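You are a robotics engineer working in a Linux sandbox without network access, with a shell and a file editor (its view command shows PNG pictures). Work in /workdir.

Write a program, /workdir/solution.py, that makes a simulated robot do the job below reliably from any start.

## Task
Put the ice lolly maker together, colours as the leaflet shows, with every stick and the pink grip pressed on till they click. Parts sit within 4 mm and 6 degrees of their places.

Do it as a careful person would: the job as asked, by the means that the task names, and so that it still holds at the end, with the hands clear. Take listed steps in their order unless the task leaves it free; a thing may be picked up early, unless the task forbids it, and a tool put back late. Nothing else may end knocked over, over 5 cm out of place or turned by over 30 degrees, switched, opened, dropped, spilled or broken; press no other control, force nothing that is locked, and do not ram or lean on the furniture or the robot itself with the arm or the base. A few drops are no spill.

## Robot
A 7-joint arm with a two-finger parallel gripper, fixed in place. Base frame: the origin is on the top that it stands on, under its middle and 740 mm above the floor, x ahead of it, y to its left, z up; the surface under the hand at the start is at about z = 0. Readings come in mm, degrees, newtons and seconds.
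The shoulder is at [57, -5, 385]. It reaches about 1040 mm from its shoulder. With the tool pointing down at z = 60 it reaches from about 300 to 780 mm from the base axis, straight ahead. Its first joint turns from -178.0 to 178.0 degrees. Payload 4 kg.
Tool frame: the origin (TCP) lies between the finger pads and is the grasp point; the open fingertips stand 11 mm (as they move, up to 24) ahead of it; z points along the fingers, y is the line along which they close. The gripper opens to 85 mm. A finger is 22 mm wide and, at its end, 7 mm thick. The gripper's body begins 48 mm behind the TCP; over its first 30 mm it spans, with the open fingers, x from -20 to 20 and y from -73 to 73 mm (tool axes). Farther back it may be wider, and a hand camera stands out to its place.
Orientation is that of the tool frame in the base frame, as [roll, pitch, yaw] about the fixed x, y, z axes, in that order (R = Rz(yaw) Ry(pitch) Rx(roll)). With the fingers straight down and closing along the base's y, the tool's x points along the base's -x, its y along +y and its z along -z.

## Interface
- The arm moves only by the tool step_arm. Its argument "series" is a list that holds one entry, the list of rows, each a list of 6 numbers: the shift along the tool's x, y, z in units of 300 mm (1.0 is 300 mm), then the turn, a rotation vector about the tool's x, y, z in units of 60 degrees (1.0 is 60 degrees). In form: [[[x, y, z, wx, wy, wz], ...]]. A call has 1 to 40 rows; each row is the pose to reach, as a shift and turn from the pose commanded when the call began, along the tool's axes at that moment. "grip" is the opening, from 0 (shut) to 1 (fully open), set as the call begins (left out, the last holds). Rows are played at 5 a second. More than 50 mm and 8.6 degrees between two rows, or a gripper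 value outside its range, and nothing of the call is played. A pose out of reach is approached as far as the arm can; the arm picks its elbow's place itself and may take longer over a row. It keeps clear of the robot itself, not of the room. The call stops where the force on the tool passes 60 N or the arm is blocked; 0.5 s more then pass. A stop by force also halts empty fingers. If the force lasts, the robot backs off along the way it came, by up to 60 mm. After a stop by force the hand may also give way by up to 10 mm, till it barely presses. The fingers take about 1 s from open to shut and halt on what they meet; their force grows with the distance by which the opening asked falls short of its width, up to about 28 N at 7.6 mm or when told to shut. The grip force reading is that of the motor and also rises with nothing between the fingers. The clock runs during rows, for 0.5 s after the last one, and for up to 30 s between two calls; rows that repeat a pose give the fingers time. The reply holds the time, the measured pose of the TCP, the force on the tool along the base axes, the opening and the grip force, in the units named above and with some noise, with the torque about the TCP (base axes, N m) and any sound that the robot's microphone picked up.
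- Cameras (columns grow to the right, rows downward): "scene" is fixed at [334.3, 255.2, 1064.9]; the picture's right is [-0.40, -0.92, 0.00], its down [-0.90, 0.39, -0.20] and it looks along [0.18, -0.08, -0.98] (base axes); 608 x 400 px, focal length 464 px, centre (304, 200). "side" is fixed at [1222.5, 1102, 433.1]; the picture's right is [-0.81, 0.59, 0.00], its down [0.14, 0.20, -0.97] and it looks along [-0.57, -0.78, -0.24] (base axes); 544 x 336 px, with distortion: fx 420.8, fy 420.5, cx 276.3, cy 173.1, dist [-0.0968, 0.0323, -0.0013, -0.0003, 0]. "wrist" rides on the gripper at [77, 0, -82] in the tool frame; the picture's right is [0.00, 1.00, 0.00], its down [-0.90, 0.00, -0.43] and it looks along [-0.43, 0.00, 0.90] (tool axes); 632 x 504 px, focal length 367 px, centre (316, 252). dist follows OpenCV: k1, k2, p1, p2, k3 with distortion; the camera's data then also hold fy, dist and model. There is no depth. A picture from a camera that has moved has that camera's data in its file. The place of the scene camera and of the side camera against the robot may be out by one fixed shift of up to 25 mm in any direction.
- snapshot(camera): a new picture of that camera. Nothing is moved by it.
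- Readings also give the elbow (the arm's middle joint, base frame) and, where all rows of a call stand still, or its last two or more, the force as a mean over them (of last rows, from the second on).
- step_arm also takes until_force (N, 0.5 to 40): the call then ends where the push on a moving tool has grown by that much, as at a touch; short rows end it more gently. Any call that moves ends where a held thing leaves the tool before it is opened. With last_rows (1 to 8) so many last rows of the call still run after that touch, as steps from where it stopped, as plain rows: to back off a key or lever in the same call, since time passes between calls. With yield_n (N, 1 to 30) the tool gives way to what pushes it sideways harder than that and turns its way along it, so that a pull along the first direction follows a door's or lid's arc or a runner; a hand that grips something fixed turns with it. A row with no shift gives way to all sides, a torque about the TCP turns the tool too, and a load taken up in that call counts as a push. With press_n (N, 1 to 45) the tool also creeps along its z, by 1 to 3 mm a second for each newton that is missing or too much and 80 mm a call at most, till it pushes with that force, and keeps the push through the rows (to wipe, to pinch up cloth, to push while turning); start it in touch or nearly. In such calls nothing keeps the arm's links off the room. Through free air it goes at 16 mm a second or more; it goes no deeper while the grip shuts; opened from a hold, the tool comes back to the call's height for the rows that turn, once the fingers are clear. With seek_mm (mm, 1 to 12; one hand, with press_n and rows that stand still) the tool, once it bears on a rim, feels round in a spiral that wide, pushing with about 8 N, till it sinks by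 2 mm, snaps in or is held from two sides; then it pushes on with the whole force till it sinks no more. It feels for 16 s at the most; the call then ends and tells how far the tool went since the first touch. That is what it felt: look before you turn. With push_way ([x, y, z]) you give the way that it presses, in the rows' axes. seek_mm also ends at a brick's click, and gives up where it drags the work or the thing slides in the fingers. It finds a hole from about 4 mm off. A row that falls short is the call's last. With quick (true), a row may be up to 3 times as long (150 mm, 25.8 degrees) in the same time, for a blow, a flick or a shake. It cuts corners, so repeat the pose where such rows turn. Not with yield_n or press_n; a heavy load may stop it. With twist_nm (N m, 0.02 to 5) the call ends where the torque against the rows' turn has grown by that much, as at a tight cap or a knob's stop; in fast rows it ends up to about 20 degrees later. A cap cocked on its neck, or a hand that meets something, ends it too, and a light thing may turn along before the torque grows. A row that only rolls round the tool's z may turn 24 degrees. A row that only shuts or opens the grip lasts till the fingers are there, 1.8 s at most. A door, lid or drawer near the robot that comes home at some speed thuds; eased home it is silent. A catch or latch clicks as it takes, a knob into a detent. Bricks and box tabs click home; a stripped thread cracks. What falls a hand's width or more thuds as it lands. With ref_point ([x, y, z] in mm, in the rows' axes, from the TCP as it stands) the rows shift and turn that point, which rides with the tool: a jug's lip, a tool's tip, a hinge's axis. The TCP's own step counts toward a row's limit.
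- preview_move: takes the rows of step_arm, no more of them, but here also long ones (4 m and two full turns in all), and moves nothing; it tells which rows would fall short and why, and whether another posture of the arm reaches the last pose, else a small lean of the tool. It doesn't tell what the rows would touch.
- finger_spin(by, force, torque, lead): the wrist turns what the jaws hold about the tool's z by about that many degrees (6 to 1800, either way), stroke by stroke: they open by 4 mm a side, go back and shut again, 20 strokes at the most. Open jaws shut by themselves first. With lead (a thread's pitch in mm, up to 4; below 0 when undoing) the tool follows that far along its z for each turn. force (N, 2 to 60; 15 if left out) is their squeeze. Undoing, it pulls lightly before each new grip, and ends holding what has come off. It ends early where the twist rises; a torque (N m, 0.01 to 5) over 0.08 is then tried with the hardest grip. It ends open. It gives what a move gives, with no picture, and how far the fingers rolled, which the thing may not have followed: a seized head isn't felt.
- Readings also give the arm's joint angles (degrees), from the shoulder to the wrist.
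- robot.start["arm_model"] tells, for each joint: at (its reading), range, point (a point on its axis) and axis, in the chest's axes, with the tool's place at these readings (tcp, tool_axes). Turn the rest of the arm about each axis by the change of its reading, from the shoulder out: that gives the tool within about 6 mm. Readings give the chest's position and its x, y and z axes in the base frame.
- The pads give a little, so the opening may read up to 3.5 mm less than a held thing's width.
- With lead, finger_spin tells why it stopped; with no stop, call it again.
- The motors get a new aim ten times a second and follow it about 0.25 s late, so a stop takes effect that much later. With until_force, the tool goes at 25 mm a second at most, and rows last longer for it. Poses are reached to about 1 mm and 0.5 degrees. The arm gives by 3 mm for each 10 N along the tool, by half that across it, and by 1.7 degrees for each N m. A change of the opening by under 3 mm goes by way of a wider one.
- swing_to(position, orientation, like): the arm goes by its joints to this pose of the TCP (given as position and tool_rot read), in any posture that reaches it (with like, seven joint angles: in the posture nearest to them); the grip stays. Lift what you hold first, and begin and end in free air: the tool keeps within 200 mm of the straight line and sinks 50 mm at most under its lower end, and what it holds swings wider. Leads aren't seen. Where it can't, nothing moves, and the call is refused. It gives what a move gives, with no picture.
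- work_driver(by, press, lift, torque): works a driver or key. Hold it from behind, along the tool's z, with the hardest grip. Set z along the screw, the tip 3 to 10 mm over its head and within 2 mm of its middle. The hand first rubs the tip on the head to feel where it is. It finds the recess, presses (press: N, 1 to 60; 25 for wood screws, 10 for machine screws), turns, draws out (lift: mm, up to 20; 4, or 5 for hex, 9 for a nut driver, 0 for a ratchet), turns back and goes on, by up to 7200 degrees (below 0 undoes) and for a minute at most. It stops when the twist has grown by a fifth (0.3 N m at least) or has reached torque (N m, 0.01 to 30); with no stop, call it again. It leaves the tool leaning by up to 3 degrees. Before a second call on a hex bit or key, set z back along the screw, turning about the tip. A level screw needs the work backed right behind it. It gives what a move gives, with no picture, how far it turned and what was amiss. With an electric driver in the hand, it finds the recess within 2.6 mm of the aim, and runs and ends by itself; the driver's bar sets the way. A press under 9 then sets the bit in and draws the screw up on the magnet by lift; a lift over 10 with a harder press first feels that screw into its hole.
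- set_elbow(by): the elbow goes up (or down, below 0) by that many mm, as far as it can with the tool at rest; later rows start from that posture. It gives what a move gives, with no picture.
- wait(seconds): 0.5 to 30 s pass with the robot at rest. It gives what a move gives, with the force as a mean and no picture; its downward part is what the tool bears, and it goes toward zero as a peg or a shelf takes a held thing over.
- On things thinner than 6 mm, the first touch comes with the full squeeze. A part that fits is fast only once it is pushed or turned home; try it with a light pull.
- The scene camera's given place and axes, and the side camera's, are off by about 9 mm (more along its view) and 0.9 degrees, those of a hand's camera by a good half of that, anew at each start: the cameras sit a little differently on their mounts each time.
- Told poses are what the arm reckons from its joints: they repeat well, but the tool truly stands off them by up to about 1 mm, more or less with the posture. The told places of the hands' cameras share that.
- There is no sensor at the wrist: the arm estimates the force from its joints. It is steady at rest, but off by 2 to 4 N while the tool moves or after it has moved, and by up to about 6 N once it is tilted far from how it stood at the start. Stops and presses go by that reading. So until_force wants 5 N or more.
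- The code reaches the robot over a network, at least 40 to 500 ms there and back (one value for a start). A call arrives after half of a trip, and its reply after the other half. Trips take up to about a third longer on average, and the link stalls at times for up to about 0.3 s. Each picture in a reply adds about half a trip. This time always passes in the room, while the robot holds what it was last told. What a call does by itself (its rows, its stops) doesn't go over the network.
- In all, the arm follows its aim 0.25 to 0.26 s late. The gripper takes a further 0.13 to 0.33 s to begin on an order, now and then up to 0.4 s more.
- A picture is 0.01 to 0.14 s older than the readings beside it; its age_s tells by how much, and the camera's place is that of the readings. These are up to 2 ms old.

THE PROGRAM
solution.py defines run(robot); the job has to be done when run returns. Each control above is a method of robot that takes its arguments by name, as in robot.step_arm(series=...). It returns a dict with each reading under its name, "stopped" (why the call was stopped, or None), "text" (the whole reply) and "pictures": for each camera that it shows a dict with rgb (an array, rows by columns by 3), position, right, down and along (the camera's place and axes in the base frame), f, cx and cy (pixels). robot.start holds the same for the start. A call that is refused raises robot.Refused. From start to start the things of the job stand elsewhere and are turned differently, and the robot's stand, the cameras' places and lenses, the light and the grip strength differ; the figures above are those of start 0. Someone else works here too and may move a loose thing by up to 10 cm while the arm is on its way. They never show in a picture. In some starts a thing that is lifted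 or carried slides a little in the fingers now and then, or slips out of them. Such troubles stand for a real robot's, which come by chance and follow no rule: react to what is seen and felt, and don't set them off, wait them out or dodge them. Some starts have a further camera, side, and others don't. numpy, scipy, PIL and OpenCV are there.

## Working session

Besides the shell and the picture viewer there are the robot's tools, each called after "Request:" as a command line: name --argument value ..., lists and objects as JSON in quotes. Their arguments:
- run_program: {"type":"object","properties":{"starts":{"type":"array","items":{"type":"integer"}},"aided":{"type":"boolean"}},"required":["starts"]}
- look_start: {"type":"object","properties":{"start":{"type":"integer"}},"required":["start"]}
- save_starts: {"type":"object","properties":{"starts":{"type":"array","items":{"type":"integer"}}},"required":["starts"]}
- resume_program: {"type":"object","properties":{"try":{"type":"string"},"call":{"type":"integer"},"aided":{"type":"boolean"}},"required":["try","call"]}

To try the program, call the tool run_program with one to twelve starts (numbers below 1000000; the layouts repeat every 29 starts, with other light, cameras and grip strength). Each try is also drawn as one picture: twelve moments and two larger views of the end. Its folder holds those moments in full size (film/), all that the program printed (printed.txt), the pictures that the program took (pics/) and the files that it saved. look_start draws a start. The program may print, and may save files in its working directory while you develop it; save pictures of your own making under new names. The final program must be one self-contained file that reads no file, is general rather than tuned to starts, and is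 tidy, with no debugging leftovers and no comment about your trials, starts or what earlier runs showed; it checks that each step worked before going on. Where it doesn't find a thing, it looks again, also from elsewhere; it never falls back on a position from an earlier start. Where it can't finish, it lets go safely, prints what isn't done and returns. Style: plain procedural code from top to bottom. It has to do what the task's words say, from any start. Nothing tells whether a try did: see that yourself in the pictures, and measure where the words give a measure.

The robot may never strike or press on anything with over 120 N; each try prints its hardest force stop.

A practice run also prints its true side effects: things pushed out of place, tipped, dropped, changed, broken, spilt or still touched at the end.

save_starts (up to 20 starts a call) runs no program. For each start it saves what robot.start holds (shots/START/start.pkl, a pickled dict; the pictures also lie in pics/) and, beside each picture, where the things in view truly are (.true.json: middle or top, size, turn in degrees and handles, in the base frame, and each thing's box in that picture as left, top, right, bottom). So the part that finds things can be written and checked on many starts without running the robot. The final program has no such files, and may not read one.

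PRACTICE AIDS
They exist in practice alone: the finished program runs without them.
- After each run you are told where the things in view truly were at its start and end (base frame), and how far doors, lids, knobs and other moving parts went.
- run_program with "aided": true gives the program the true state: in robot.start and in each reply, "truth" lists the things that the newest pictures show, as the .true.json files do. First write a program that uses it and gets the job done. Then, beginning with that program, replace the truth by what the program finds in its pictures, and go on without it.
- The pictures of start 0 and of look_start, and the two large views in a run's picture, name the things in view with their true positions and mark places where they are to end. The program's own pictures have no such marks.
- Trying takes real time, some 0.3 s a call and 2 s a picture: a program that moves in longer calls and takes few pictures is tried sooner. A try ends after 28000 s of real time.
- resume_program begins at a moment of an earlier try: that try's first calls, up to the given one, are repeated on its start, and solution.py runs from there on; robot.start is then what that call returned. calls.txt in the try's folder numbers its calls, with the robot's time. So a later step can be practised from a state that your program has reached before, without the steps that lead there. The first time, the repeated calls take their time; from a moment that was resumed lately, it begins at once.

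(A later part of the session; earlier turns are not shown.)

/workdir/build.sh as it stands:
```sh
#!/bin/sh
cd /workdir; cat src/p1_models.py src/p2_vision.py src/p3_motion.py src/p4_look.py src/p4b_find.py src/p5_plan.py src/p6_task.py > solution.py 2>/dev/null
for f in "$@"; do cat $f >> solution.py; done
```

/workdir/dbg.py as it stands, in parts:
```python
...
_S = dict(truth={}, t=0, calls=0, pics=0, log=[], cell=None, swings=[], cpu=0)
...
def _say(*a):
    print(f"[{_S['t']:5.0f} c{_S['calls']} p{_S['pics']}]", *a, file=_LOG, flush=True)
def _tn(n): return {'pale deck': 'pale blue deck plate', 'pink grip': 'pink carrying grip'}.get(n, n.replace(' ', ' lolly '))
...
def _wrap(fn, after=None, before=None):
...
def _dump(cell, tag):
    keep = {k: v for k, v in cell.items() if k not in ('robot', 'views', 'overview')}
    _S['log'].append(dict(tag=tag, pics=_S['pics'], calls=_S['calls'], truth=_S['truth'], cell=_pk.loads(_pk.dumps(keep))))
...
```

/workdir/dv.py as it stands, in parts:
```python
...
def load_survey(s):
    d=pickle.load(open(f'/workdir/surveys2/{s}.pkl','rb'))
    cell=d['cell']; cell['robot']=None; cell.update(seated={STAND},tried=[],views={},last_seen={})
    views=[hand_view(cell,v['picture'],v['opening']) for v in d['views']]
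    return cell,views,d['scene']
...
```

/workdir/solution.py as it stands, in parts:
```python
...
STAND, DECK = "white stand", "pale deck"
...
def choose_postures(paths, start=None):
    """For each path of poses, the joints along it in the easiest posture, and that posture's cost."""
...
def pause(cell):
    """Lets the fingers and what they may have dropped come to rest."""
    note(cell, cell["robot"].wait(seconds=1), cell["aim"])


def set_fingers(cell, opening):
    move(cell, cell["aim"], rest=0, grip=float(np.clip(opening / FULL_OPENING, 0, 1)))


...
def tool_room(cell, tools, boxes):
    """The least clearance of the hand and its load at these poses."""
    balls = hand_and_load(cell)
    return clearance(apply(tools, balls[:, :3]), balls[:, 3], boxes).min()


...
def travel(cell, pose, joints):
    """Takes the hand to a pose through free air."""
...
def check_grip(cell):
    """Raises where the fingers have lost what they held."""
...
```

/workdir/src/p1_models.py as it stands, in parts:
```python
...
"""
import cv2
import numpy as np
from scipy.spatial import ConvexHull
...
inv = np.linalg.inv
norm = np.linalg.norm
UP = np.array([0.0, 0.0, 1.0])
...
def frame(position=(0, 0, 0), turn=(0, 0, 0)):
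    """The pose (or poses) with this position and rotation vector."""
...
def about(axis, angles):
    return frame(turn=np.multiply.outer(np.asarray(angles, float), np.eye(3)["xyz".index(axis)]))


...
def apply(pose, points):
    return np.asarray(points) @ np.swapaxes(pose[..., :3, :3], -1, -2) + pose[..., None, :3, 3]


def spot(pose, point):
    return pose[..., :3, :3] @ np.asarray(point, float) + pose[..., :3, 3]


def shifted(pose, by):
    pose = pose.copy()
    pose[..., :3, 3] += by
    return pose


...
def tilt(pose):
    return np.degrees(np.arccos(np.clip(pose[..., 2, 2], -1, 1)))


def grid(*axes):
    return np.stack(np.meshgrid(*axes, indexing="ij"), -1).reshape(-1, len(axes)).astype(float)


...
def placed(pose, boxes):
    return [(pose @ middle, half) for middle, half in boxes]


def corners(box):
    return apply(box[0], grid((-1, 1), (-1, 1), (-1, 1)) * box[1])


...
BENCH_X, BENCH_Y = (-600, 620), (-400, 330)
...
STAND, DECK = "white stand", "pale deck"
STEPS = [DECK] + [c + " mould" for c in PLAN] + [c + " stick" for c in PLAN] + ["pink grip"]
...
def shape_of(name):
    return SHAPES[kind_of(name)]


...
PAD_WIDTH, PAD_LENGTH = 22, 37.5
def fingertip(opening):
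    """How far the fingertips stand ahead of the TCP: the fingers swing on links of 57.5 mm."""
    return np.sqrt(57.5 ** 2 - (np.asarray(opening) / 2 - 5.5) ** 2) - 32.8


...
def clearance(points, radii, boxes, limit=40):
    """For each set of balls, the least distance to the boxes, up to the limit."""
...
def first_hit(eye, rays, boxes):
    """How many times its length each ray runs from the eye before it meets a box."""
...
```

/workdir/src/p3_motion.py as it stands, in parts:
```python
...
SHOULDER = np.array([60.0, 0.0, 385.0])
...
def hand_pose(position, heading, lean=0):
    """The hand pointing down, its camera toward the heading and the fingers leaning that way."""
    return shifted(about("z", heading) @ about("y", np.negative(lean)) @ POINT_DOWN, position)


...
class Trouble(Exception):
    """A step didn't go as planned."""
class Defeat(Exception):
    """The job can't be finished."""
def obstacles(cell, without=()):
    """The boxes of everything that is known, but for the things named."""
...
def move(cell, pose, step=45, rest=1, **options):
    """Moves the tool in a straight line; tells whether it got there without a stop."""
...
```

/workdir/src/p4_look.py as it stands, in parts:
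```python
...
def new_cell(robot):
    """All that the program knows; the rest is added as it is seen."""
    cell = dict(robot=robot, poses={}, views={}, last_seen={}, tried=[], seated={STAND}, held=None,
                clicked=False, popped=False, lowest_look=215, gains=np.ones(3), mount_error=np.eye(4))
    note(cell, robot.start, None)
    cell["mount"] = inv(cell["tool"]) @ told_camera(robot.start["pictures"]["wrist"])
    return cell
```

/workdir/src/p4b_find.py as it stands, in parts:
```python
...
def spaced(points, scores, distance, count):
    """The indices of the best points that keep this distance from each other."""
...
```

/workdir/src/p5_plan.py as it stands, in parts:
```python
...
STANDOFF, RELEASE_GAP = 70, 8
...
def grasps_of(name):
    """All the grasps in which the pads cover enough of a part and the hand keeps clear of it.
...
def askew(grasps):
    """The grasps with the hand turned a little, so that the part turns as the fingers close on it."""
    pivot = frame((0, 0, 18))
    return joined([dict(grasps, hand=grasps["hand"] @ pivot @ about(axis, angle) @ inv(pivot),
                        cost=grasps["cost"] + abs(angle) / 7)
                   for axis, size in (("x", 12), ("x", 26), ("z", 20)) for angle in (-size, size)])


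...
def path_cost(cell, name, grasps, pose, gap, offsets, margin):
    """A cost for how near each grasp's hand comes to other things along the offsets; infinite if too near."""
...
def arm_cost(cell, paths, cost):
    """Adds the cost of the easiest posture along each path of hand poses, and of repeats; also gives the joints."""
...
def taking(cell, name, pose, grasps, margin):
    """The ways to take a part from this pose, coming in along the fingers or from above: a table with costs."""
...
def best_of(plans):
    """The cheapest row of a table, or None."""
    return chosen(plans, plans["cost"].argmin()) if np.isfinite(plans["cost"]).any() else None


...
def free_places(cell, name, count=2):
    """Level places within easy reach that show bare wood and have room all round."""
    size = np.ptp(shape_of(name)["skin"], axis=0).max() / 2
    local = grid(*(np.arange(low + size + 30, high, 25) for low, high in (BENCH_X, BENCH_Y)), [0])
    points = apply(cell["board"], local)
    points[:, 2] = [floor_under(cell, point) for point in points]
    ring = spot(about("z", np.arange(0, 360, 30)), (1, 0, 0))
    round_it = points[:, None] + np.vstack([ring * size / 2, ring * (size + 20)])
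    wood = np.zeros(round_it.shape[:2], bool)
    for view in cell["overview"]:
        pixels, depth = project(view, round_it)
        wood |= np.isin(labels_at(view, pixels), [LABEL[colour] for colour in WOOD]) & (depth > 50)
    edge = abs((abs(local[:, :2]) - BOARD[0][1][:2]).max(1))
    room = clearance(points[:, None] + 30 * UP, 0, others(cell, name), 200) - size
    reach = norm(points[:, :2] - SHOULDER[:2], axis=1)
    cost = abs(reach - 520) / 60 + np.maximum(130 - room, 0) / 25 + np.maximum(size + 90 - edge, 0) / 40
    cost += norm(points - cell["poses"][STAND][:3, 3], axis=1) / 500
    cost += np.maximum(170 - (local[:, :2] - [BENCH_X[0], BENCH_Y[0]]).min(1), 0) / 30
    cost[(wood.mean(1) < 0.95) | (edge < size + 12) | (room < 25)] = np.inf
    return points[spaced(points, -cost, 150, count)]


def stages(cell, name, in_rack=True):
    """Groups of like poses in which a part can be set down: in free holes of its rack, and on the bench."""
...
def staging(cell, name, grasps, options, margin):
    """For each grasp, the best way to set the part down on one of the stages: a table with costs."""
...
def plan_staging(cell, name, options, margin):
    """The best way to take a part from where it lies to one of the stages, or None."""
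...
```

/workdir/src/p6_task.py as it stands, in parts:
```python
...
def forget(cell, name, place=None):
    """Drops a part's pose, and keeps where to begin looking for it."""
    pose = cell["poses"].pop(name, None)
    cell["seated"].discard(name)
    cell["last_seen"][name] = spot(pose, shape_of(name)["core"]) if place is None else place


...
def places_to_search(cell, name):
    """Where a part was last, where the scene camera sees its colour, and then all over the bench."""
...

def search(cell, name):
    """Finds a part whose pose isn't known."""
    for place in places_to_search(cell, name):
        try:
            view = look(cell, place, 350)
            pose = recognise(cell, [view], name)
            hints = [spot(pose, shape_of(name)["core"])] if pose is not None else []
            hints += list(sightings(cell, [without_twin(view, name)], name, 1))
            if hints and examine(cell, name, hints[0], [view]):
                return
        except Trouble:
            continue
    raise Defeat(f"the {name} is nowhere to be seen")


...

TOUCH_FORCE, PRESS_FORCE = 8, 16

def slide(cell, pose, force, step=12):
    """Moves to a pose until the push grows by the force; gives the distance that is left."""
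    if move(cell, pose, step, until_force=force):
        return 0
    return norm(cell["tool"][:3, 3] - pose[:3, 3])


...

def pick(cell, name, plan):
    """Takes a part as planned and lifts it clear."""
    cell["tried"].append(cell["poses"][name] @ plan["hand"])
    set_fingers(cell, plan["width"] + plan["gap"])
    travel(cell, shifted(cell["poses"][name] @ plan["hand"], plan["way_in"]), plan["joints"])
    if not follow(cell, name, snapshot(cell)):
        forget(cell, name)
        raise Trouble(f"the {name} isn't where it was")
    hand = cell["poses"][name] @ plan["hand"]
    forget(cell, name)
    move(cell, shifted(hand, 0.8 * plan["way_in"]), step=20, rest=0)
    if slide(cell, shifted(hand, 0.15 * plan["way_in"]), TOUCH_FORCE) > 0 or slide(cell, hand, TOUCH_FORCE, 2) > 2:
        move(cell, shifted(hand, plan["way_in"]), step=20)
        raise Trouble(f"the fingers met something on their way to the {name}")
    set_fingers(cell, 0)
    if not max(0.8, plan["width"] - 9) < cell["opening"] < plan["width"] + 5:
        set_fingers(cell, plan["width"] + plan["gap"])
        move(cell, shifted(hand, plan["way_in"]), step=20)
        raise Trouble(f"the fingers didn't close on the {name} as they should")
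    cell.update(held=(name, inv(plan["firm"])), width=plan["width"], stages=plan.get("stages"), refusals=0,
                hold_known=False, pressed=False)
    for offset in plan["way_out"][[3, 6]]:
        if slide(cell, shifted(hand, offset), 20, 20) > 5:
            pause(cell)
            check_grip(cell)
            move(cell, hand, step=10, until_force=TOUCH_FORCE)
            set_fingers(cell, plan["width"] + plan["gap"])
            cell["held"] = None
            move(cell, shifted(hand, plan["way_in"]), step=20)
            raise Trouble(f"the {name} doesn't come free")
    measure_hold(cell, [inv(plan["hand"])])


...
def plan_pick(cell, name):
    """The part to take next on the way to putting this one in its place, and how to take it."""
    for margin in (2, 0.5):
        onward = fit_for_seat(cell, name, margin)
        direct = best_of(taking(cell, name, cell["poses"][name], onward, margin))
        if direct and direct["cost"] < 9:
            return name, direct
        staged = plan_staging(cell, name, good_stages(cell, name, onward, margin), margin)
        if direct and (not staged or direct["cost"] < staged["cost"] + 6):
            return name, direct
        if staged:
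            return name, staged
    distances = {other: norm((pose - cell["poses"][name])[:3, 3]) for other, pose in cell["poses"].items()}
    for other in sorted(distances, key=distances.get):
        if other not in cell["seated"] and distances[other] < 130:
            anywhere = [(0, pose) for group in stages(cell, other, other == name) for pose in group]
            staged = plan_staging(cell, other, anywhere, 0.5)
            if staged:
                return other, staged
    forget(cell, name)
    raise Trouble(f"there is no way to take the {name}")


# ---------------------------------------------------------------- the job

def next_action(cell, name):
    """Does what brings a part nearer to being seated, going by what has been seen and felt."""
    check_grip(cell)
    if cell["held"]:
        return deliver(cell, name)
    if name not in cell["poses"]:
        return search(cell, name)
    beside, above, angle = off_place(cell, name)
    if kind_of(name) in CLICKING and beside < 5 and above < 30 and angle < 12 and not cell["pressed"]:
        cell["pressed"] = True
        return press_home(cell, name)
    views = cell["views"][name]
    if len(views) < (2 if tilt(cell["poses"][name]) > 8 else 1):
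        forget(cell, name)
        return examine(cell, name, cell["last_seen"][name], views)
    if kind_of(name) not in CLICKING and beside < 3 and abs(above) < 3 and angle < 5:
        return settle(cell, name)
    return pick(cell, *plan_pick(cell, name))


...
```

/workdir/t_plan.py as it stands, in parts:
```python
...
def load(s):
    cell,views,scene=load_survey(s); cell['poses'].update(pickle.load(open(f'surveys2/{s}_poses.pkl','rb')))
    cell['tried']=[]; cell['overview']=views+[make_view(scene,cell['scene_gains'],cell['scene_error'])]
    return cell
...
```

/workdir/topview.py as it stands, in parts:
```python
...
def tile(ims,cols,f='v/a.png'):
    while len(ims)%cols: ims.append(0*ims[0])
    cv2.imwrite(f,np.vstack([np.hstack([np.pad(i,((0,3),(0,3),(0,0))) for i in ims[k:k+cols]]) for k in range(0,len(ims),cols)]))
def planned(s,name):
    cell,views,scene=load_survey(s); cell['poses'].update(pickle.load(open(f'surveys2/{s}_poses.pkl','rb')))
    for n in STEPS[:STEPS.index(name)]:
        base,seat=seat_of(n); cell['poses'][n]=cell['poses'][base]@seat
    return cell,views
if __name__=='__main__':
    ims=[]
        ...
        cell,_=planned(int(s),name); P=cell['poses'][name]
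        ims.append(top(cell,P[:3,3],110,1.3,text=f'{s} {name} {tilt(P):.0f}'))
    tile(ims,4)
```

```bash
cd /workdir && cp -r src src_019b && python - <<'EOF'
import re
p='src/p5_plan.py'; s=open(p).read()
s+='''

# ---------------------------------------------------------------- parts that are hard to get at

def can_take(cell, name, pose):
    return any(len(taking(cell, name, pose, grasps, 0.5)["cost"]) for grasps in (grasps_of(name), askew(grasps_of(name))))


def plan_clearing(cell, name):
    """The part to set down elsewhere, this one or a loose one in its way, and how to take it; or None."""
    distances = {other: norm((pose - cell["poses"][name])[:3, 3]) for other, pose in cell["poses"].items()}
    near = [other for other in sorted(distances, key=distances.get)
            if other not in cell["seated"] and distances[other] < 130]
    for cleared in [[other] for other in near] + [near[1:]] * (len(near) > 2):
        rest = {other: pose for other, pose in cell["poses"].items() if other not in cleared}
        if can_take(dict(cell, poses=rest), name, cell["poses"][name]):
            for other in cleared:
                anywhere = [(0, pose) for group in stages(cell, other, other == name) for pose in group]
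                staged = plan_staging(cell, other, anywhere, 0.5)
                if staged:
                    return other, staged
    return None


def drags(cell, name):
    """The level shifts that a part is free to make, and a cost for the room and the reach where each one ends."""
    pose, shape = cell["poses"][name], shape_of(name)
    skin, core = apply(pose, shape["skin"]), spot(pose, shape["core"])
    boxes = [box for box in obstacles(cell, [name]) if corners(box)[:, 2].max() > skin[:, 2].min() + 3]
    ways = np.vstack([spot(about("z", np.arange(0, 360, 20)), (length, 0, 0)) for length in (35, 70)])
    path = skin + np.linspace(0.1 * ways, ways, 10, axis=1)[:, :, None]
    pushing = min(clearance(skin, 0, boxes), 2) - clearance(path, 0, boxes).min(1)
    room = np.minimum(clearance(path[:, -1], 0, boxes, 60), clearance((core + ways)[:, None], 0, boxes, 200) / 2)
    ends = apply(inv(cell["board"]), core + ways)[:, :2]
    cost = (60 - room) / 5 + np.square((norm((core + ways - SHOULDER)[:, :2], axis=1) - 520) / 100)
    cost += np.maximum(120 - (ends - [BENCH_X[0], BENCH_Y[0]]).min(1), 0) / 5 + np.maximum(pushing, 0)
    return ways[pushing < 4], cost[pushing < 4]


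def plan_drag(cell, name):
    """The best way to draw a part into the open with the shut fingers pressed on its top, or None."""
    pose, shape = cell["poses"][name], shape_of(name)
    core, own = spot(pose, shape["core"]), placed(pose, shape["boxes"])
    over = apply(pose, shape["core"] + np.outer((0, -16, 16, 28), UP)) + 200 * UP
    tops = np.array([eye - UP * min(first_hit(eye, -UP[None], own)[0], 200) for eye in over])
    ways, ends = drags(cell, name)
    top, way, heading, lean = grid(range(len(tops)), range(len(ways)), range(0, 360, 45), (-25, 0, 25, 45)).astype(int).T
    hands = hand_pose(tops[top], heading, lean) @ frame((0, 0, -fingertip(0)))
    hands = shifted(hands, np.outer(PAD_WIDTH / 2 * np.sin(np.radians(abs(lean))), UP))
    plans = dict(hand=inv(pose) @ hands, width=0.0 * top, gap=0.0 * top, way_in=np.outer(top * 0 + STANDOFF, UP),
                 way=ways[way])
    offsets = np.concatenate([np.linspace(0 * ways[way], end, 5, axis=1) for end in (plans["way_in"], ways[way])], 1)
    cost = ends[way] + norm((tops[top] - core)[:, :2], axis=1) / 10 + abs(lean) / 20
    cost += path_cost(cell, name, plans, pose, 0, offsets, 1)
    cost, joints = arm_cost(cell, shifted(np.repeat(hands[:, None], 3, 1), offsets[:, [4, 0, 9]]), cost)
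    for index in spaced(ways[way], -cost, 30, 4):
        if can_take(cell, name, shifted(pose, ways[way[index]])):
            cost[index] -= 10
            break
    return best_of(dict(plans, cost=cost, joints=joints[:, 0]))
'''
open(p,'w').write(s)

p='src/p6_task.py'; s=open(p).read()
s=s.replace('''    cell["seated"].discard(name)
    cell["last_seen"]''','''    cell["seated"].discard(name)
    cell["sought"].discard(name)
    cell["last_seen"]''')
s=s.replace('''def search(cell, name):
    """Finds a part whose pose isn't known."""
    for place in places_to_search(cell, name):
''','''def search(cell, name, effort=None):
    """Finds a part whose pose isn't known; with a limit to the places to look at, it may stay unknown."""
    cell["sought"].add(name)
    for place in islice(places_to_search(cell, name), effort):
''')
s=s.replace('''    raise Defeat(f"the {name} is nowhere to be seen")''','''    if effort is None:
        raise Defeat(f"the {name} is nowhere to be seen")''')
s=s.replace('''def pick(cell, name, plan):
    """Takes a part as planned and lifts it clear."""
    cell["tried"]''','''def reach_for(cell, name, plan):
    """Brings the hand near a part and makes sure that the part is still there; gives the hand's pose at the part."""
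    cell["tried"]''')
s=s.replace('''    move(cell, shifted(hand, 0.8 * plan["way_in"]), step=20, rest=0)
    if slide(''','''    move(cell, shifted(hand, 0.8 * plan["way_in"]), step=20, rest=0)
    return hand


def drag(cell, name, plan):
    """Draws a part along under the shut fingers."""
    hand = reach_for(cell, name, plan)
    if slide(cell, shifted(hand, 6 * UP), TOUCH_FORCE) < 3:
        slide(cell, shifted(hand, -8 * UP), DRAG_FORCE, 1.5)
        move(cell, shifted(cell["aim"], plan["way"]), step=4, press_n=DRAG_FORCE, until_force=PRESS_FORCE,
             push_way=(-cell["aim"][2, :3]).tolist())
        cell["last_seen"][name] += (cell["tool"] - hand)[:3, 3] * [1, 1, 0]
    move(cell, shifted(cell["tool"], plan["way_in"]), step=20)


def pick(cell, name, plan):
    """Takes a part as planned and lifts it clear."""
    hand = reach_for(cell, name, plan)
    if slide(''')
s=s.replace("TOUCH_FORCE, PRESS_FORCE = 8, 16","DRAG_FORCE, TOUCH_FORCE, PRESS_FORCE = 6, 8, 16")
a=s.index('    distances = {other: norm((pose - cell["poses"][name])'); b=s.index('# ---------------------------------------------------------------- the job')
s=s[:a]+'''    return plan_clearing(cell, name)


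'''+s[b:]
s=s.replace('''on the way to putting this one in its place, and how to take it."""''','''on the way to putting this one in its place, and how to take it; or None."""''')
s=s.replace('''        return search(cell, name)
    beside''','''        return search(cell, name)
    for other in STEPS:
        if other not in cell["poses"] and other not in cell["sought"]:
            return search(cell, other, 5)
    beside''')
s=s.replace('''    return pick(cell, *plan_pick(cell, name))
''','''    taken = plan_pick(cell, name)
    if taken:
        return pick(cell, *taken)
    dragged = plan_drag(cell, name)
    if dragged:
        return drag(cell, name, dragged)
    forget(cell, name)
    raise Trouble(f"there is no way to get at the {name}")
''')
open(p,'w').write(s)
p='src/p4_look.py'; s=open(p).read()
s=s.replace("tried=[], seated={STAND}, held=None,","sought=set(), tried=[], seated={STAND}, held=None,")
open(p,'w').write(s)
p='src/p1_models.py'; s=open(p).read()
s=s.replace('import cv2\n','from itertools import islice\n\nimport cv2\n')
open(p,'w').write(s)
s=open('dv.py').read().replace("last_seen={})","last_seen={},sought=set())"); open('dv.py','w').write(s)
EOF
./build.sh; cat > t_drag.py <<'EOF'
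"t_drag.py: replay the pickled hard cases with clearing and dragging"
from topview import *
import time
def one(f):
    s,name,P=pickle.load(open(f,'rb'))
    cell,views=planned(s,name); cell['overview']=views; cell['seated']={STAND,*STEPS[:STEPS.index(name)]}; cell['held']=None
    cell['poses'][name]=P; out=[]; t=time.process_time(); im=None
    for k in range(5):
        r=plan_pick(cell,name)
        if r and r[0]==name: out.append('TAKE'); break
        if r:
            o,st=r; put=best_of(staging(cell,o,{k:np.array([v]) for k,v in st.items() if k!='stages'},st['stages'],0.5)); cell['poses'][o]=put['goal']; out.append('move '+o); continue
        d=plan_drag(cell,name)
        if not d: out.append('STUCK'); break
        H=cell['poses'][name]@d['hand']
        if im is None: im=top(cell,P[:3,3],120,1.1,hand=shifted(H,d['way']),opening=0,text=f'{s} {name}')
        out.append(f"drag {norm(d['way']):.0f} lean {180-tilt(H):.0f} c{d['cost']:.0f}"); cell['poses'][name]=shifted(cell['poses'][name],d['way'])
    if im is None and out[-1]=='STUCK': im=top(cell,P[:3,3],120,1.1,text=f'STUCK {s} {name}')
    return f"{f[7:-4]} {s} {name}: {', '.join(out)} {time.process_time()-t:.0f}s", im
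if __name__=='__main__':
    from multiprocessing import Pool
    ims=[]
    with Pool(2) as p:
        for r,im in p.imap(one,sys.argv[1:] or sorted(glob.glob('v/fall_*_*.pkl'))):
            print(r,flush=True)
            if im is not None: ims.append(im)
    tile(ims[:20],5)
EOF
export OMP_NUM_THREADS=1 OPENBLAS_NUM_THREADS=1; time python t_drag.py
```

```text
mould_0_1 7 green mould: drag 70 lean 0 c6, TAKE 12s
mould_0_16 12 orange mould: drag 70 lean 25 c8, TAKE 9s
mould_0_17 22 orange mould: move pink grip, TAKE 10s
mould_0_18 18 orange mould: move green mould, TAKE 8s
mould_0_21 20 green mould: move blue stick, TAKE 10s
mould_0_23 26 green mould: drag 70 lean 25 c4, TAKE 9s
mould_0_25 7 red mould: move green stick, TAKE 9s
mould_0_26 11 red mould: drag 70 lean 25 c18, TAKE 10s
mould_0_29 3 orange mould: move purple mould, TAKE 10s
mould_0_33 17 yellow mould: STUCK 4s
mould_0_34 7 yellow mould: drag 70 lean 25 c4, TAKE 5s
mould_0_37 27 green mould: move pink grip, TAKE 9s
mould_0_43 3 blue mould: move red stick, TAKE 7s
mould_0_45 1 blue mould: move orange stick, drag 35 lean 25 c8, TAKE 20s
mould_0_47 2 yellow mould: drag 70 lean 25 c2, TAKE 6s
mould_0_56 28 blue mould: drag 35 lean 25 c13, TAKE 7s
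mould_0_59 13 green mould: move orange stick, TAKE 9s
mould_0_6 7 orange mould: drag 70 lean 25 c7, TAKE 12s
mould_0_8 26 orange mould: move pink grip, TAKE 10s
stick_0_19 19 red stick: STUCK 9s
stick_0_22 10 green stick: STUCK 8s
stick_0_24 17 yellow stick: STUCK 5s
stick_0_5 23 purple stick: move pink grip, TAKE 13s
stick_0_51 14 green stick: drag 70 lean 25 c4, TAKE 12s
real	1m57.607s
user	3m42.905s
sys	0m5.143s
```

```bash
cd /workdir && grep -n "^def " src/p5_plan.py | tail -6 && grep -n "def drag\|def reach_for" src/p6_task.py
```

```text
250:def staging(cell, name, grasps, options, margin):
260:def plan_staging(cell, name, options, margin):
275:def can_take(cell, name, pose):
279:def plan_clearing(cell, name):
295:def drags(cell, name):
310:def plan_drag(cell, name):
228:def reach_for(cell, name, plan):
242:def drag(cell, name, plan):
```

View /workdir/v/a.png

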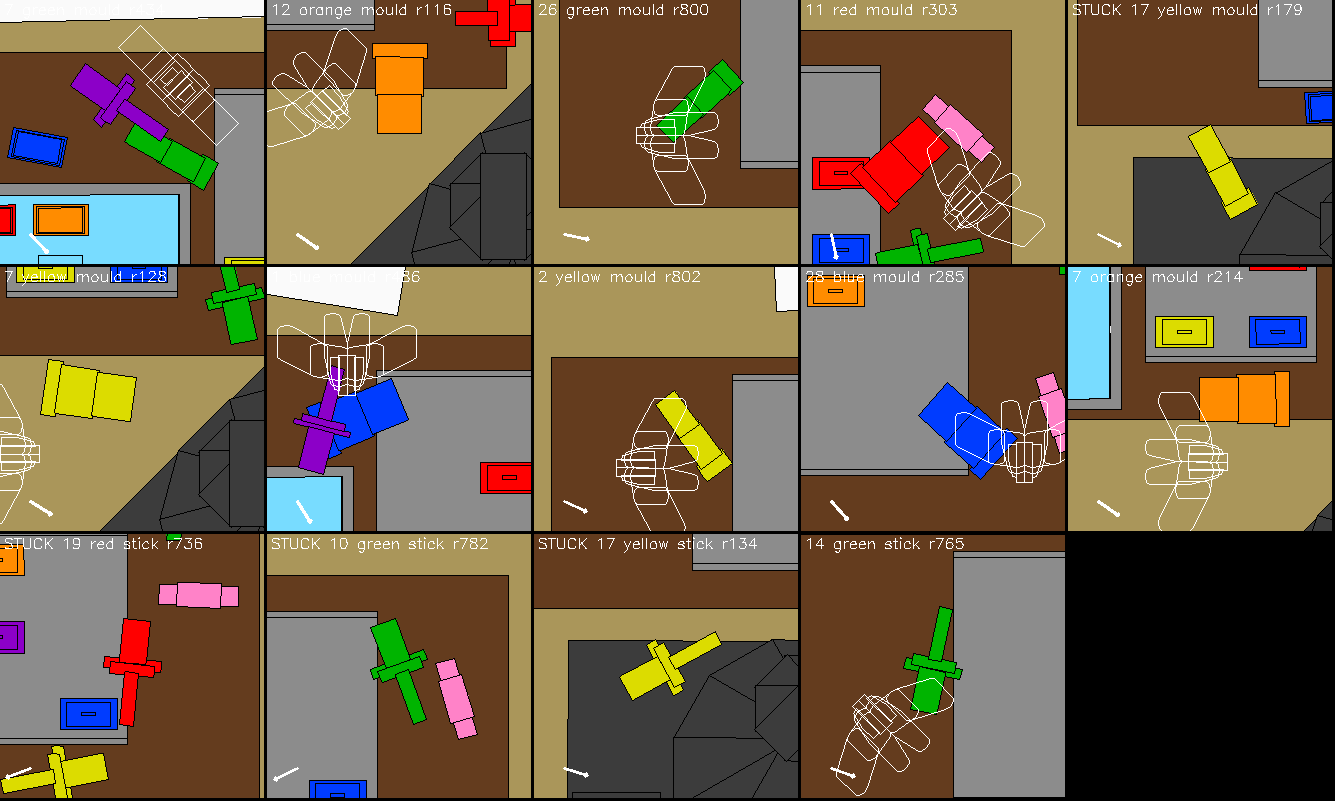

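```bash
cd /workdir && cat > drop.py <<'EOF'


# ---- development only: lets parts fall on their way, to practise the recovery
_R = dict(rng=None, done=set(), drags=0)
_bring = bring_above
def bring_above(cell, plan):
    name = cell['held'][0]
    if _R['rng'] is None: _R['rng'] = np.random.default_rng(int(abs(cell['board'][0, 3]) * 1000))
    rng = _R['rng']
    if name not in _R['done'] and name != DECK:
        _R['done'].add(name)
        if rng.random() < 0.55:
            goal = plan['goal'] @ inv(cell['held'][1])
            for _ in range(8):
                share = rng.uniform(0.15, 0.85)
                pose = (goal if share > 0.5 else cell['aim']).copy()
                pose[:3, 3] = share * goal[:3, 3] + (1 - share) * cell['aim'][:3, 3] + np.r_[rng.normal(0, 30, 2), 0]
                if tool_room(cell, pose, obstacles(cell)) < 12: continue
                joints, cost = choose_postures(pose[None, None], cell['joints'])
                if np.isfinite(cost[0]):
                    travel(cell, pose, joints[0, 0])
                    _say(' DROP', name, np.round(spot(inv(cell['board']), pose[:3, 3])).tolist())
                    set_fingers(cell, cell['opening'] + 25); pause(cell); set_fingers(cell, 0); check_grip(cell)
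                    break
    return _bring(cell, plan)
_pp = plan_pick
def plan_pick(cell, name):
    if _R['drags'] < 3 and tilt(cell['poses'][name]) > 60 and name in _R['done'] and ('d', name) not in _R['done']:
        _R['done'].add(('d', name)); _R['drags'] += 1
        return None
    return _pp(cell, name)
EOF
cat >> dbg.py <<'EOF'
def _b_drag(c, n, p):
    _S['d0'] = spot(c['poses'][n], shape_of(n)['core']); _say(' DRAG', n, f"tilt {tilt(c['poses'][n]):.0f} lean {180 - tilt(c['poses'][n] @ p['hand']):.0f} cost {p['cost']:.1f}", p['way'].round().tolist()); _dump(c, 'drag ' + n)
def _a_drag(r, c, n, p):
    t = _S['truth'].get(_tn(n), {}); _say('  dragged', (c['last_seen'][n] - _S['d0']).round().tolist())
_wrap('drag', _a_drag, _b_drag)
EOF
sed -i "s/_wrap('search', lambda r, c, n: _say(' found', n, f\"tilt {tilt(c\['poses'\]\[n\]):.0f}\", _err(n, c\['poses'\]\[n\])), lambda c, n: _say(' SEARCH', n))/_wrap('search', lambda r, c, n, e=None: n in c['poses'] and _say(' found', n, f\"tilt {tilt(c['poses'][n]):.0f}\", np.round(spot(inv(c['board']) @ c['poses'][n], shape_of(n)['core'])).tolist(), 'off', np.round(spot(c['poses'][n], shape_of(n)['core']) - c['last_seen'].get(n, 0))[:2].tolist(), _err(n, c['poses'][n])), lambda c, n, e=None: _say(' SEARCH', n))/" dbg.py && grep -n "_wrap('search'" dbg.py | cut -c1-120 && ./build.sh dbg.py drop.py && python -c "import ast;ast.parse(open('solution.py').read())" && rm -f log.txt
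```

```text
73:_wrap('search', lambda r, c, n, e=None: n in c['poses'] and _say(' found', n, f"tilt {tilt(c['poses'][n]):.0f}", np.r
```

Request:
run_program --starts '[62,64,69,71,74,80]' --aided true

```text
start 62: the program ran to its end; ended at 1478 s after 614 calls; force stops 0; side effects: none; picture: runs/020_start62/film.png
truly, at the start (base frame, mm): pale blue deck plate middle [779.0, 348.0, 33.0], turned -45.0 degrees; red lolly mould middle [590.0, 279.0, 60.0], turned -45.0 degrees; orange lolly mould middle [636.0, 325.0, 60.0], turned -45.0 degrees; yellow lolly mould middle [704.0, 166.0, 60.0], turned -45.0 degrees; green lolly mould middle [639.0, 136.0, 60.0], turned 116.0 degrees; blue lolly mould middle [750.0, 212.0, 60.0], turned -45.0 degrees; purple lolly mould middle [647.0, 223.0, 60.0], turned -45.0 degrees; red lolly stick middle [202.0, -57.0, 36.0], turned -25.0 degrees; orange lolly stick middle [523.0, -26.0, 36.0], turned 118.0 degrees; yellow lolly stick middle [365.0, -233.0, 38.0], turned 43.0 degrees; green lolly stick middle [544.0, 51.0, 36.0], turned 104.0 degrees; blue lolly stick middle [296.0, -187.0, 36.0], turned -19.0 degrees; purple lolly stick middle [619.0, 76.0, 36.0], turned -160.0 degrees; pink carrying grip middle [322.0, 73.0, 48.0], turned 21.0 degrees; white lolly stand middle [488.0, 155.0, 82.0], turned -135.0 degrees; walnut drying board middle [527.0, 117.0, 40.0], turned -135.0 degrees
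truly, at the end (base frame, mm): pale blue deck plate middle [490.0, 155.0, 105.0], turned -135.0 degrees; red lolly mould middle [568.0, 172.0, 68.0], turned 44.0 degrees; orange lolly mould middle [520.0, 126.0, 68.0], turned 45.0 degrees; yellow lolly mould middle [474.0, 79.0, 68.0], turned 45.0 degrees; green lolly mould middle [507.0, 232.0, 68.0], turned 45.0 degrees; blue lolly mould middle [460.0, 186.0, 68.0], turned 45.0 degrees; purple lolly mould middle [414.0, 139.0, 68.0], turned 45.0 degrees; red lolly stick middle [568.0, 173.0, 102.0], turned 44.0 degrees; orange lolly stick middle [521.0, 126.0, 102.0], turned -135.0 degrees; yellow lolly stick middle [474.0, 79.0, 102.0], turned 45.0 degrees; green lolly stick middle [507.0, 233.0, 102.0], turned 45.0 degrees; blue lolly stick middle [461.0, 186.0, 101.0], turned 45.0 degrees; purple lolly stick middle [414.0, 140.0, 101.0], turned 45.0 degrees; pink carrying grip middle [489.0, 155.0, 146.0], turned 45.0 degrees; white lolly stand middle [489.0, 155.0, 82.0], turned -135.0 degrees; walnut drying board middle [527.0, 117.0, 40.0], turned -135.0 degrees
red mould: the red mould has slipped out of the fingers
green mould: the green mould has slipped out of the fingers
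blue mould: the blue mould has slipped out of the fingers
orange stick: the orange stick has slipped out of the fingers
orange stick: the fingers didn't close on the orange stick as they should
yellow stick: the yellow stick isn't where it was
yellow stick: the yellow stick has slipped out of the fingers
blue stick: the blue stick isn't where it was
The lolly maker is put together.
t 1477.1 real 2114 cpu 204

start 64: the program ran to its end; ended at 1352 s after 595 calls; force stops 0; side effects: none; picture: runs/020_start64/film.png
truly, at the start (base frame, mm): pale blue deck plate middle [779.0, 348.0, 33.0], turned -45.0 degrees; red lolly mould middle [590.0, 279.0, 60.0], turned -45.0 degrees; orange lolly mould middle [636.0, 325.0, 60.0], turned -45.0 degrees; yellow lolly mould middle [704.0, 166.0, 60.0], turned -45.0 degrees; green lolly mould middle [693.0, 269.0, 60.0], turned -45.0 degrees; blue lolly mould middle [750.0, 212.0, 60.0], turned -45.0 degrees; purple lolly mould middle [643.0, 78.0, 60.0], turned -32.0 degrees; red lolly stick middle [267.0, -146.0, 36.0], turned -113.0 degrees; orange lolly stick middle [265.0, 33.0, 36.0], turned -52.0 degrees; yellow lolly stick middle [548.0, 43.0, 36.0], turned 89.0 degrees; green lolly stick middle [400.0, -124.0, 74.0], turned -135.0 degrees; blue lolly stick middle [328.0, -210.0, 36.0], turned 147.0 degrees; purple lolly stick middle [410.0, -14.0, 74.0], turned -135.0 degrees; pink carrying grip middle [247.0, -52.0, 48.0], turned -58.0 degrees; walnut drying board middle [527.0, 117.0, 40.0], turned -135.0 degrees; white lolly stand middle [488.0, 156.0, 82.0], turned -135.0 degrees
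truly, at the end (base frame, mm): pale blue deck plate middle [490.0, 155.0, 105.0], turned -134.0 degrees; red lolly mould middle [568.0, 173.0, 68.0], turned 46.0 degrees; orange lolly mould middle [521.0, 125.0, 68.0], turned -134.0 degrees; yellow lolly mould middle [475.0, 78.0, 68.0], turned 46.0 degrees; green lolly mould middle [505.0, 232.0, 68.0], turned 46.0 degrees; blue lolly mould middle [459.0, 185.0, 68.0], turned -134.0 degrees; purple lolly mould middle [414.0, 138.0, 68.0], turned -134.0 degrees; red lolly stick middle [568.0, 173.0, 102.0], turned -134.0 degrees; orange lolly stick middle [522.0, 125.0, 102.0], turned -134.0 degrees; yellow lolly stick middle [475.0, 78.0, 102.0], turned 46.0 degrees; green lolly stick middle [505.0, 232.0, 102.0], turned 46.0 degrees; blue lolly stick middle [460.0, 185.0, 101.0], turned 46.0 degrees; purple lolly stick middle [414.0, 138.0, 101.0], turned -135.0 degrees; pink carrying grip middle [489.0, 155.0, 146.0], turned 45.0 degrees; walnut drying board middle [527.0, 117.0, 40.0], turned -135.0 degrees; white lolly stand middle [489.0, 155.0, 82.0], turned -135.0 degrees
blue mould: the blue mould has slipped out of the fingers
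purple mould: the purple mould has slipped out of the fingers
red stick: the red stick has slipped out of the fingers
red stick: the red stick has slipped out of the fingers
orange stick: the orange stick has slipped out of the fingers
pink grip: the pink grip has slipped out of the fingers
The lolly maker is put together.
t 1351.3 real 1934 cpu 202

start 69: the program ran to its end; ended at 1191 s after 565 calls; force stops 0; side effects: none; picture: runs/020_start69/film.png
truly, at the start (base frame, mm): pale blue deck plate middle [779.0, 348.0, 33.0], turned -45.0 degrees; red lolly mould middle [610.0, 95.0, 60.0], turned -12.0 degrees; orange lolly mould middle [651.0, 416.0, 60.0], turned -124.0 degrees; yellow lolly mould middle [704.0, 166.0, 60.0], turned -45.0 degrees; green lolly mould middle [693.0, 269.0, 60.0], turned -45.0 degrees; blue lolly mould middle [750.0, 212.0, 60.0], turned -45.0 degrees; purple lolly mould middle [647.0, 223.0, 60.0], turned -45.0 degrees; red lolly stick middle [350.0, -74.0, 74.0], turned -135.0 degrees; orange lolly stick middle [460.0, -64.0, 74.0], turned -135.0 degrees; yellow lolly stick middle [564.0, 0.0, 37.0], turned 65.0 degrees; green lolly stick middle [240.0, -79.0, 36.0], turned 147.0 degrees; blue lolly stick middle [301.0, -25.0, 74.0], turned -135.0 degrees; purple lolly stick middle [410.0, -14.0, 74.0], turned -135.0 degrees; pink carrying grip middle [303.0, -179.0, 48.0], turned -177.0 degrees; white lolly stand middle [488.0, 155.0, 82.0], turned -135.0 degrees; walnut drying board middle [527.0, 117.0, 40.0], turned -135.0 degrees
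truly, at the end (base frame, mm): pale blue deck plate middle [488.0, 156.0, 105.0], turned -135.0 degrees; red lolly mould middle [564.0, 173.0, 68.0], turned -135.0 degrees; orange lolly mould middle [518.0, 126.0, 68.0], turned 45.0 degrees; yellow lolly mould middle [473.0, 79.0, 68.0], turned 45.0 degrees; green lolly mould middle [504.0, 233.0, 68.0], turned 45.0 degrees; blue lolly mould middle [456.0, 187.0, 68.0], turned 45.0 degrees; purple lolly mould middle [410.0, 140.0, 68.0], turned 45.0 degrees; red lolly stick middle [564.0, 173.0, 102.0], turned 45.0 degrees; orange lolly stick middle [518.0, 126.0, 102.0], turned -135.0 degrees; yellow lolly stick middle [472.0, 79.0, 102.0], turned 45.0 degrees; green lolly stick middle [504.0, 233.0, 101.0], turned 45.0 degrees; blue lolly stick middle [456.0, 186.0, 102.0], turned -135.0 degrees; purple lolly stick middle [411.0, 141.0, 101.0], turned 45.0 degrees; pink carrying grip middle [488.0, 156.0, 146.0], turned -135.0 degrees; white lolly stand middle [488.0, 156.0, 82.0], turned -135.0 degrees; walnut drying board middle [527.0, 117.0, 40.0], turned -135.0 degrees
red mould: the red mould has slipped out of the fingers
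orange mould: the orange mould has slipped out of the fingers
green mould: the green mould has slipped out of the fingers
orange stick: the orange stick has slipped out of the fingers
yellow stick: the yellow stick isn't where it was
green stick: the green stick isn't where it was
The lolly maker is put together.
t 1190.8 real 1771 cpu 166

start 71: the program ran to its end; ended at 1487 s after 672 calls; force stops 0; side effects: none; picture: runs/020_start71/film.png
truly, at the start (base frame, mm): pale blue deck plate middle [318.0, 160.0, 33.0], turned 44.0 degrees; red lolly mould middle [357.0, -46.0, 60.0], turned 45.0 degrees; orange lolly mould middle [235.0, 10.0, 60.0], turned -84.0 degrees; yellow lolly mould middle [470.0, 67.0, 60.0], turned 45.0 degrees; green lolly mould middle [517.0, 32.0, 60.0], turned 162.0 degrees; blue lolly mould middle [612.0, -32.0, 60.0], turned -160.0 degrees; purple lolly mould middle [414.0, 11.0, 60.0], turned 45.0 degrees; red lolly stick middle [858.0, -298.0, 36.0], turned -69.0 degrees; orange lolly stick middle [608.0, -118.0, 36.0], turned 95.0 degrees; yellow lolly stick middle [601.0, -276.0, 74.0], turned -45.0 degrees; green lolly stick middle [689.0, -384.0, 69.0], turned 30.0 degrees; blue lolly stick middle [542.0, -301.0, 34.0], turned -180.0 degrees; purple lolly stick middle [651.0, -226.0, 74.0], turned -45.0 degrees; pink carrying grip middle [786.0, -374.0, 48.0], turned -53.0 degrees; lolly leaflet middle [699.0, 99.0, 133.0], turned -47.0 degrees
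truly, at the end (base frame, mm): pale blue deck plate middle [481.0, -147.0, 105.0], turned 135.0 degrees; red lolly mould middle [466.0, -70.0, 68.0], turned -45.0 degrees; orange lolly mould middle [511.0, -117.0, 68.0], turned -45.0 degrees; yellow lolly mould middle [559.0, -162.0, 68.0], turned 135.0 degrees; green lolly mould middle [405.0, -130.0, 68.0], turned 135.0 degrees; blue lolly mould middle [452.0, -178.0, 68.0], turned -45.0 degrees; purple lolly mould middle [498.0, -223.0, 68.0], turned -45.0 degrees; red lolly stick middle [465.0, -69.0, 102.0], turned -45.0 degrees; orange lolly stick middle [511.0, -116.0, 102.0], turned -45.0 degrees; yellow lolly stick middle [559.0, -163.0, 102.0], turned -45.0 degrees; green lolly stick middle [405.0, -131.0, 101.0], turned 134.0 degrees; blue lolly stick middle [452.0, -177.0, 101.0], turned 136.0 degrees; purple lolly stick middle [498.0, -224.0, 101.0], turned -45.0 degrees; pink carrying grip middle [481.0, -148.0, 146.0], turned -45.0 degrees; white lolly stand middle [481.0, -148.0, 82.0], turned -45.0 degrees; walnut drying board middle [520.0, -110.0, 40.0], turned -45.0 degrees
orange mould: the orange mould has slipped out of the fingers
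orange mould: the orange mould isn't where it was
blue mould: the blue mould has slipped out of the fingers
purple mould: the purple mould has slipped out of the fingers
purple mould: the purple mould isn't where it was
red stick: the red stick has slipped out of the fingers
orange stick: the orange stick has slipped out of the fingers
green stick: the green stick has slipped out of the fingers
blue stick: the blue stick has slipped out of the fingers
pink grip: the pink grip has slipped out of the fingers
The lolly maker is put together.
t 1486.4 real 1996 cpu 181

start 74: the program ran to its end; ended at 1635 s after 663 calls; force stops 0; side effects: none; picture: runs/020_start74/film.png
truly, at the start (base frame, mm): pale blue deck plate middle [779.0, 348.0, 33.0], turned -45.0 degrees; red lolly mould middle [590.0, 279.0, 60.0], turned -45.0 degrees; orange lolly mould middle [593.0, 360.0, 60.0], turned -134.0 degrees; yellow lolly mould middle [704.0, 166.0, 60.0], turned -45.0 degrees; green lolly mould middle [693.0, 269.0, 60.0], turned -45.0 degrees; blue lolly mould middle [750.0, 212.0, 60.0], turned -45.0 degrees; purple lolly mould middle [652.0, 119.0, 60.0], turned -126.0 degrees; red lolly stick middle [548.0, 4.0, 36.0], turned -137.0 degrees; orange lolly stick middle [291.0, -137.0, 36.0], turned -143.0 degrees; yellow lolly stick middle [599.0, 70.0, 36.0], turned -20.0 degrees; green lolly stick middle [225.0, -44.0, 36.0], turned 21.0 degrees; blue lolly stick middle [271.0, 67.0, 28.0], turned -45.0 degrees; purple lolly stick middle [321.0, 90.0, 34.0], turned 134.0 degrees; pink carrying grip middle [300.0, -202.0, 48.0], turned 52.0 degrees; lolly leaflet middle [780.0, -43.0, 133.0], turned -143.0 degrees; walnut drying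 board middle [527.0, 117.0, 40.0], turned -135.0 degrees
truly, at the end (base frame, mm): pale blue deck plate middle [487.0, 156.0, 105.0], turned 46.0 degrees; red lolly mould middle [563.0, 173.0, 68.0], turned 46.0 degrees; orange lolly mould middle [518.0, 126.0, 68.0], turned -134.0 degrees; yellow lolly mould middle [472.0, 78.0, 68.0], turned -135.0 degrees; green lolly mould middle [503.0, 233.0, 68.0], turned 46.0 degrees; blue lolly mould middle [456.0, 186.0, 68.0], turned 45.0 degrees; purple lolly mould middle [410.0, 139.0, 68.0], turned -134.0 degrees; red lolly stick middle [564.0, 174.0, 102.0], turned 45.0 degrees; orange lolly stick middle [518.0, 126.0, 102.0], turned -134.0 degrees; yellow lolly stick middle [472.0, 77.0, 102.0], turned 44.0 degrees; green lolly stick middle [503.0, 233.0, 102.0], turned -135.0 degrees; blue lolly stick middle [456.0, 186.0, 101.0], turned 45.0 degrees; purple lolly stick middle [409.0, 139.0, 102.0], turned 45.0 degrees; pink carrying grip middle [487.0, 156.0, 146.0], turned -135.0 degrees; white lolly stand middle [487.0, 156.0, 82.0], turned -135.0 degrees; walnut drying board middle [527.0, 117.0, 40.0], turned -135.0 degrees
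red mould: the red mould has slipped out of the fingers
orange mould: the orange mould has slipped out of the fingers
orange mould: the orange mould isn't where it was
yellow stick: the yellow stick has slipped out of the fingers
green stick: the green stick has slipped out of the fingers
blue stick: the blue stick isn't where it was
purple stick: the purple stick isn't where it was
purple stick: the purple stick has slipped out of the fingers
The lolly maker is put together.
t 1634.7 real 2254 cpu 216

start 80: the program ran to its end; ended at 1174 s after 542 calls; force stops 0; side effects: none; picture: runs/020_start80/film.png
truly, at the start (base frame, mm): pale blue deck plate middle [241.0, 793.0, 33.0], turned -9.0 degrees; red lolly mould middle [410.0, 355.0, 60.0], turned 103.0 degrees; orange lolly mould middle [220.0, 680.0, 60.0], turned 0.0 degrees; yellow lolly mould middle [380.0, 615.0, 60.0], turned 0.0 degrees; green lolly mould middle [375.0, 469.0, 60.0], turned -146.0 degrees; blue lolly mould middle [380.0, 680.0, 60.0], turned 0.0 degrees; purple lolly mould middle [377.0, 537.0, 60.0], turned 106.0 degrees; red lolly stick middle [300.0, 195.0, 74.0], turned -90.0 degrees; orange lolly stick middle [370.0, 280.0, 74.0], turned -90.0 degrees; yellow lolly stick middle [-46.0, 305.0, 16.0], turned -75.0 degrees; green lolly stick middle [402.0, 114.0, 36.0], turned -62.0 degrees; blue lolly stick middle [277.0, 133.0, 36.0], turned 165.0 degrees; purple lolly stick middle [355.0, 399.0, 34.0], turned -88.0 degrees; pink carrying grip middle [183.0, 135.0, 48.0], turned 105.0 degrees; white lolly stand middle [235.0, 455.0, 82.0], turned -90.0 degrees; walnut drying board middle [290.0, 455.0, 40.0], turned -90.0 degrees
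truly, at the end (base frame, mm): pale blue deck plate middle [236.0, 455.0, 105.0], turned -90.0 degrees; red lolly mould middle [279.0, 521.0, 68.0], turned -90.0 degrees; orange lolly mould middle [280.0, 455.0, 68.0], turned -90.0 degrees; yellow lolly mould middle [278.0, 389.0, 68.0], turned 91.0 degrees; green lolly mould middle [193.0, 522.0, 68.0], turned -90.0 degrees; blue lolly mould middle [192.0, 455.0, 68.0], turned -90.0 degrees; purple lolly mould middle [192.0, 389.0, 68.0], turned -90.0 degrees; red lolly stick middle [279.0, 522.0, 102.0], turned -91.0 degrees; orange lolly stick middle [280.0, 456.0, 102.0], turned 90.0 degrees; yellow lolly stick middle [278.0, 389.0, 102.0], turned 90.0 degrees; green lolly stick middle [193.0, 523.0, 102.0], turned 90.0 degrees; blue lolly stick middle [192.0, 456.0, 101.0], turned 90.0 degrees; purple lolly stick middle [192.0, 389.0, 101.0], turned 90.0 degrees; pink carrying grip middle [235.0, 455.0, 146.0], turned -90.0 degrees; white lolly stand middle [235.0, 455.0, 82.0], turned -90.0 degrees; walnut drying board middle [290.0, 455.0, 40.0], turned -90.0 degrees
orange mould: the orange mould has slipped out of the fingers
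blue mould: the blue mould has slipped out of the fingers
blue mould: the blue mould has slipped out of the fingers
blue mould: the arm stopped on its way
blue mould: the blue mould has slipped out of the fingers
blue stick: the blue stick has slipped out of the fingers
purple stick: the purple stick isn't where it was
purple stick: the purple stick has slipped out of the fingers
The lolly maker is put together.
t 1173.2 real 1679 cpu 115
```

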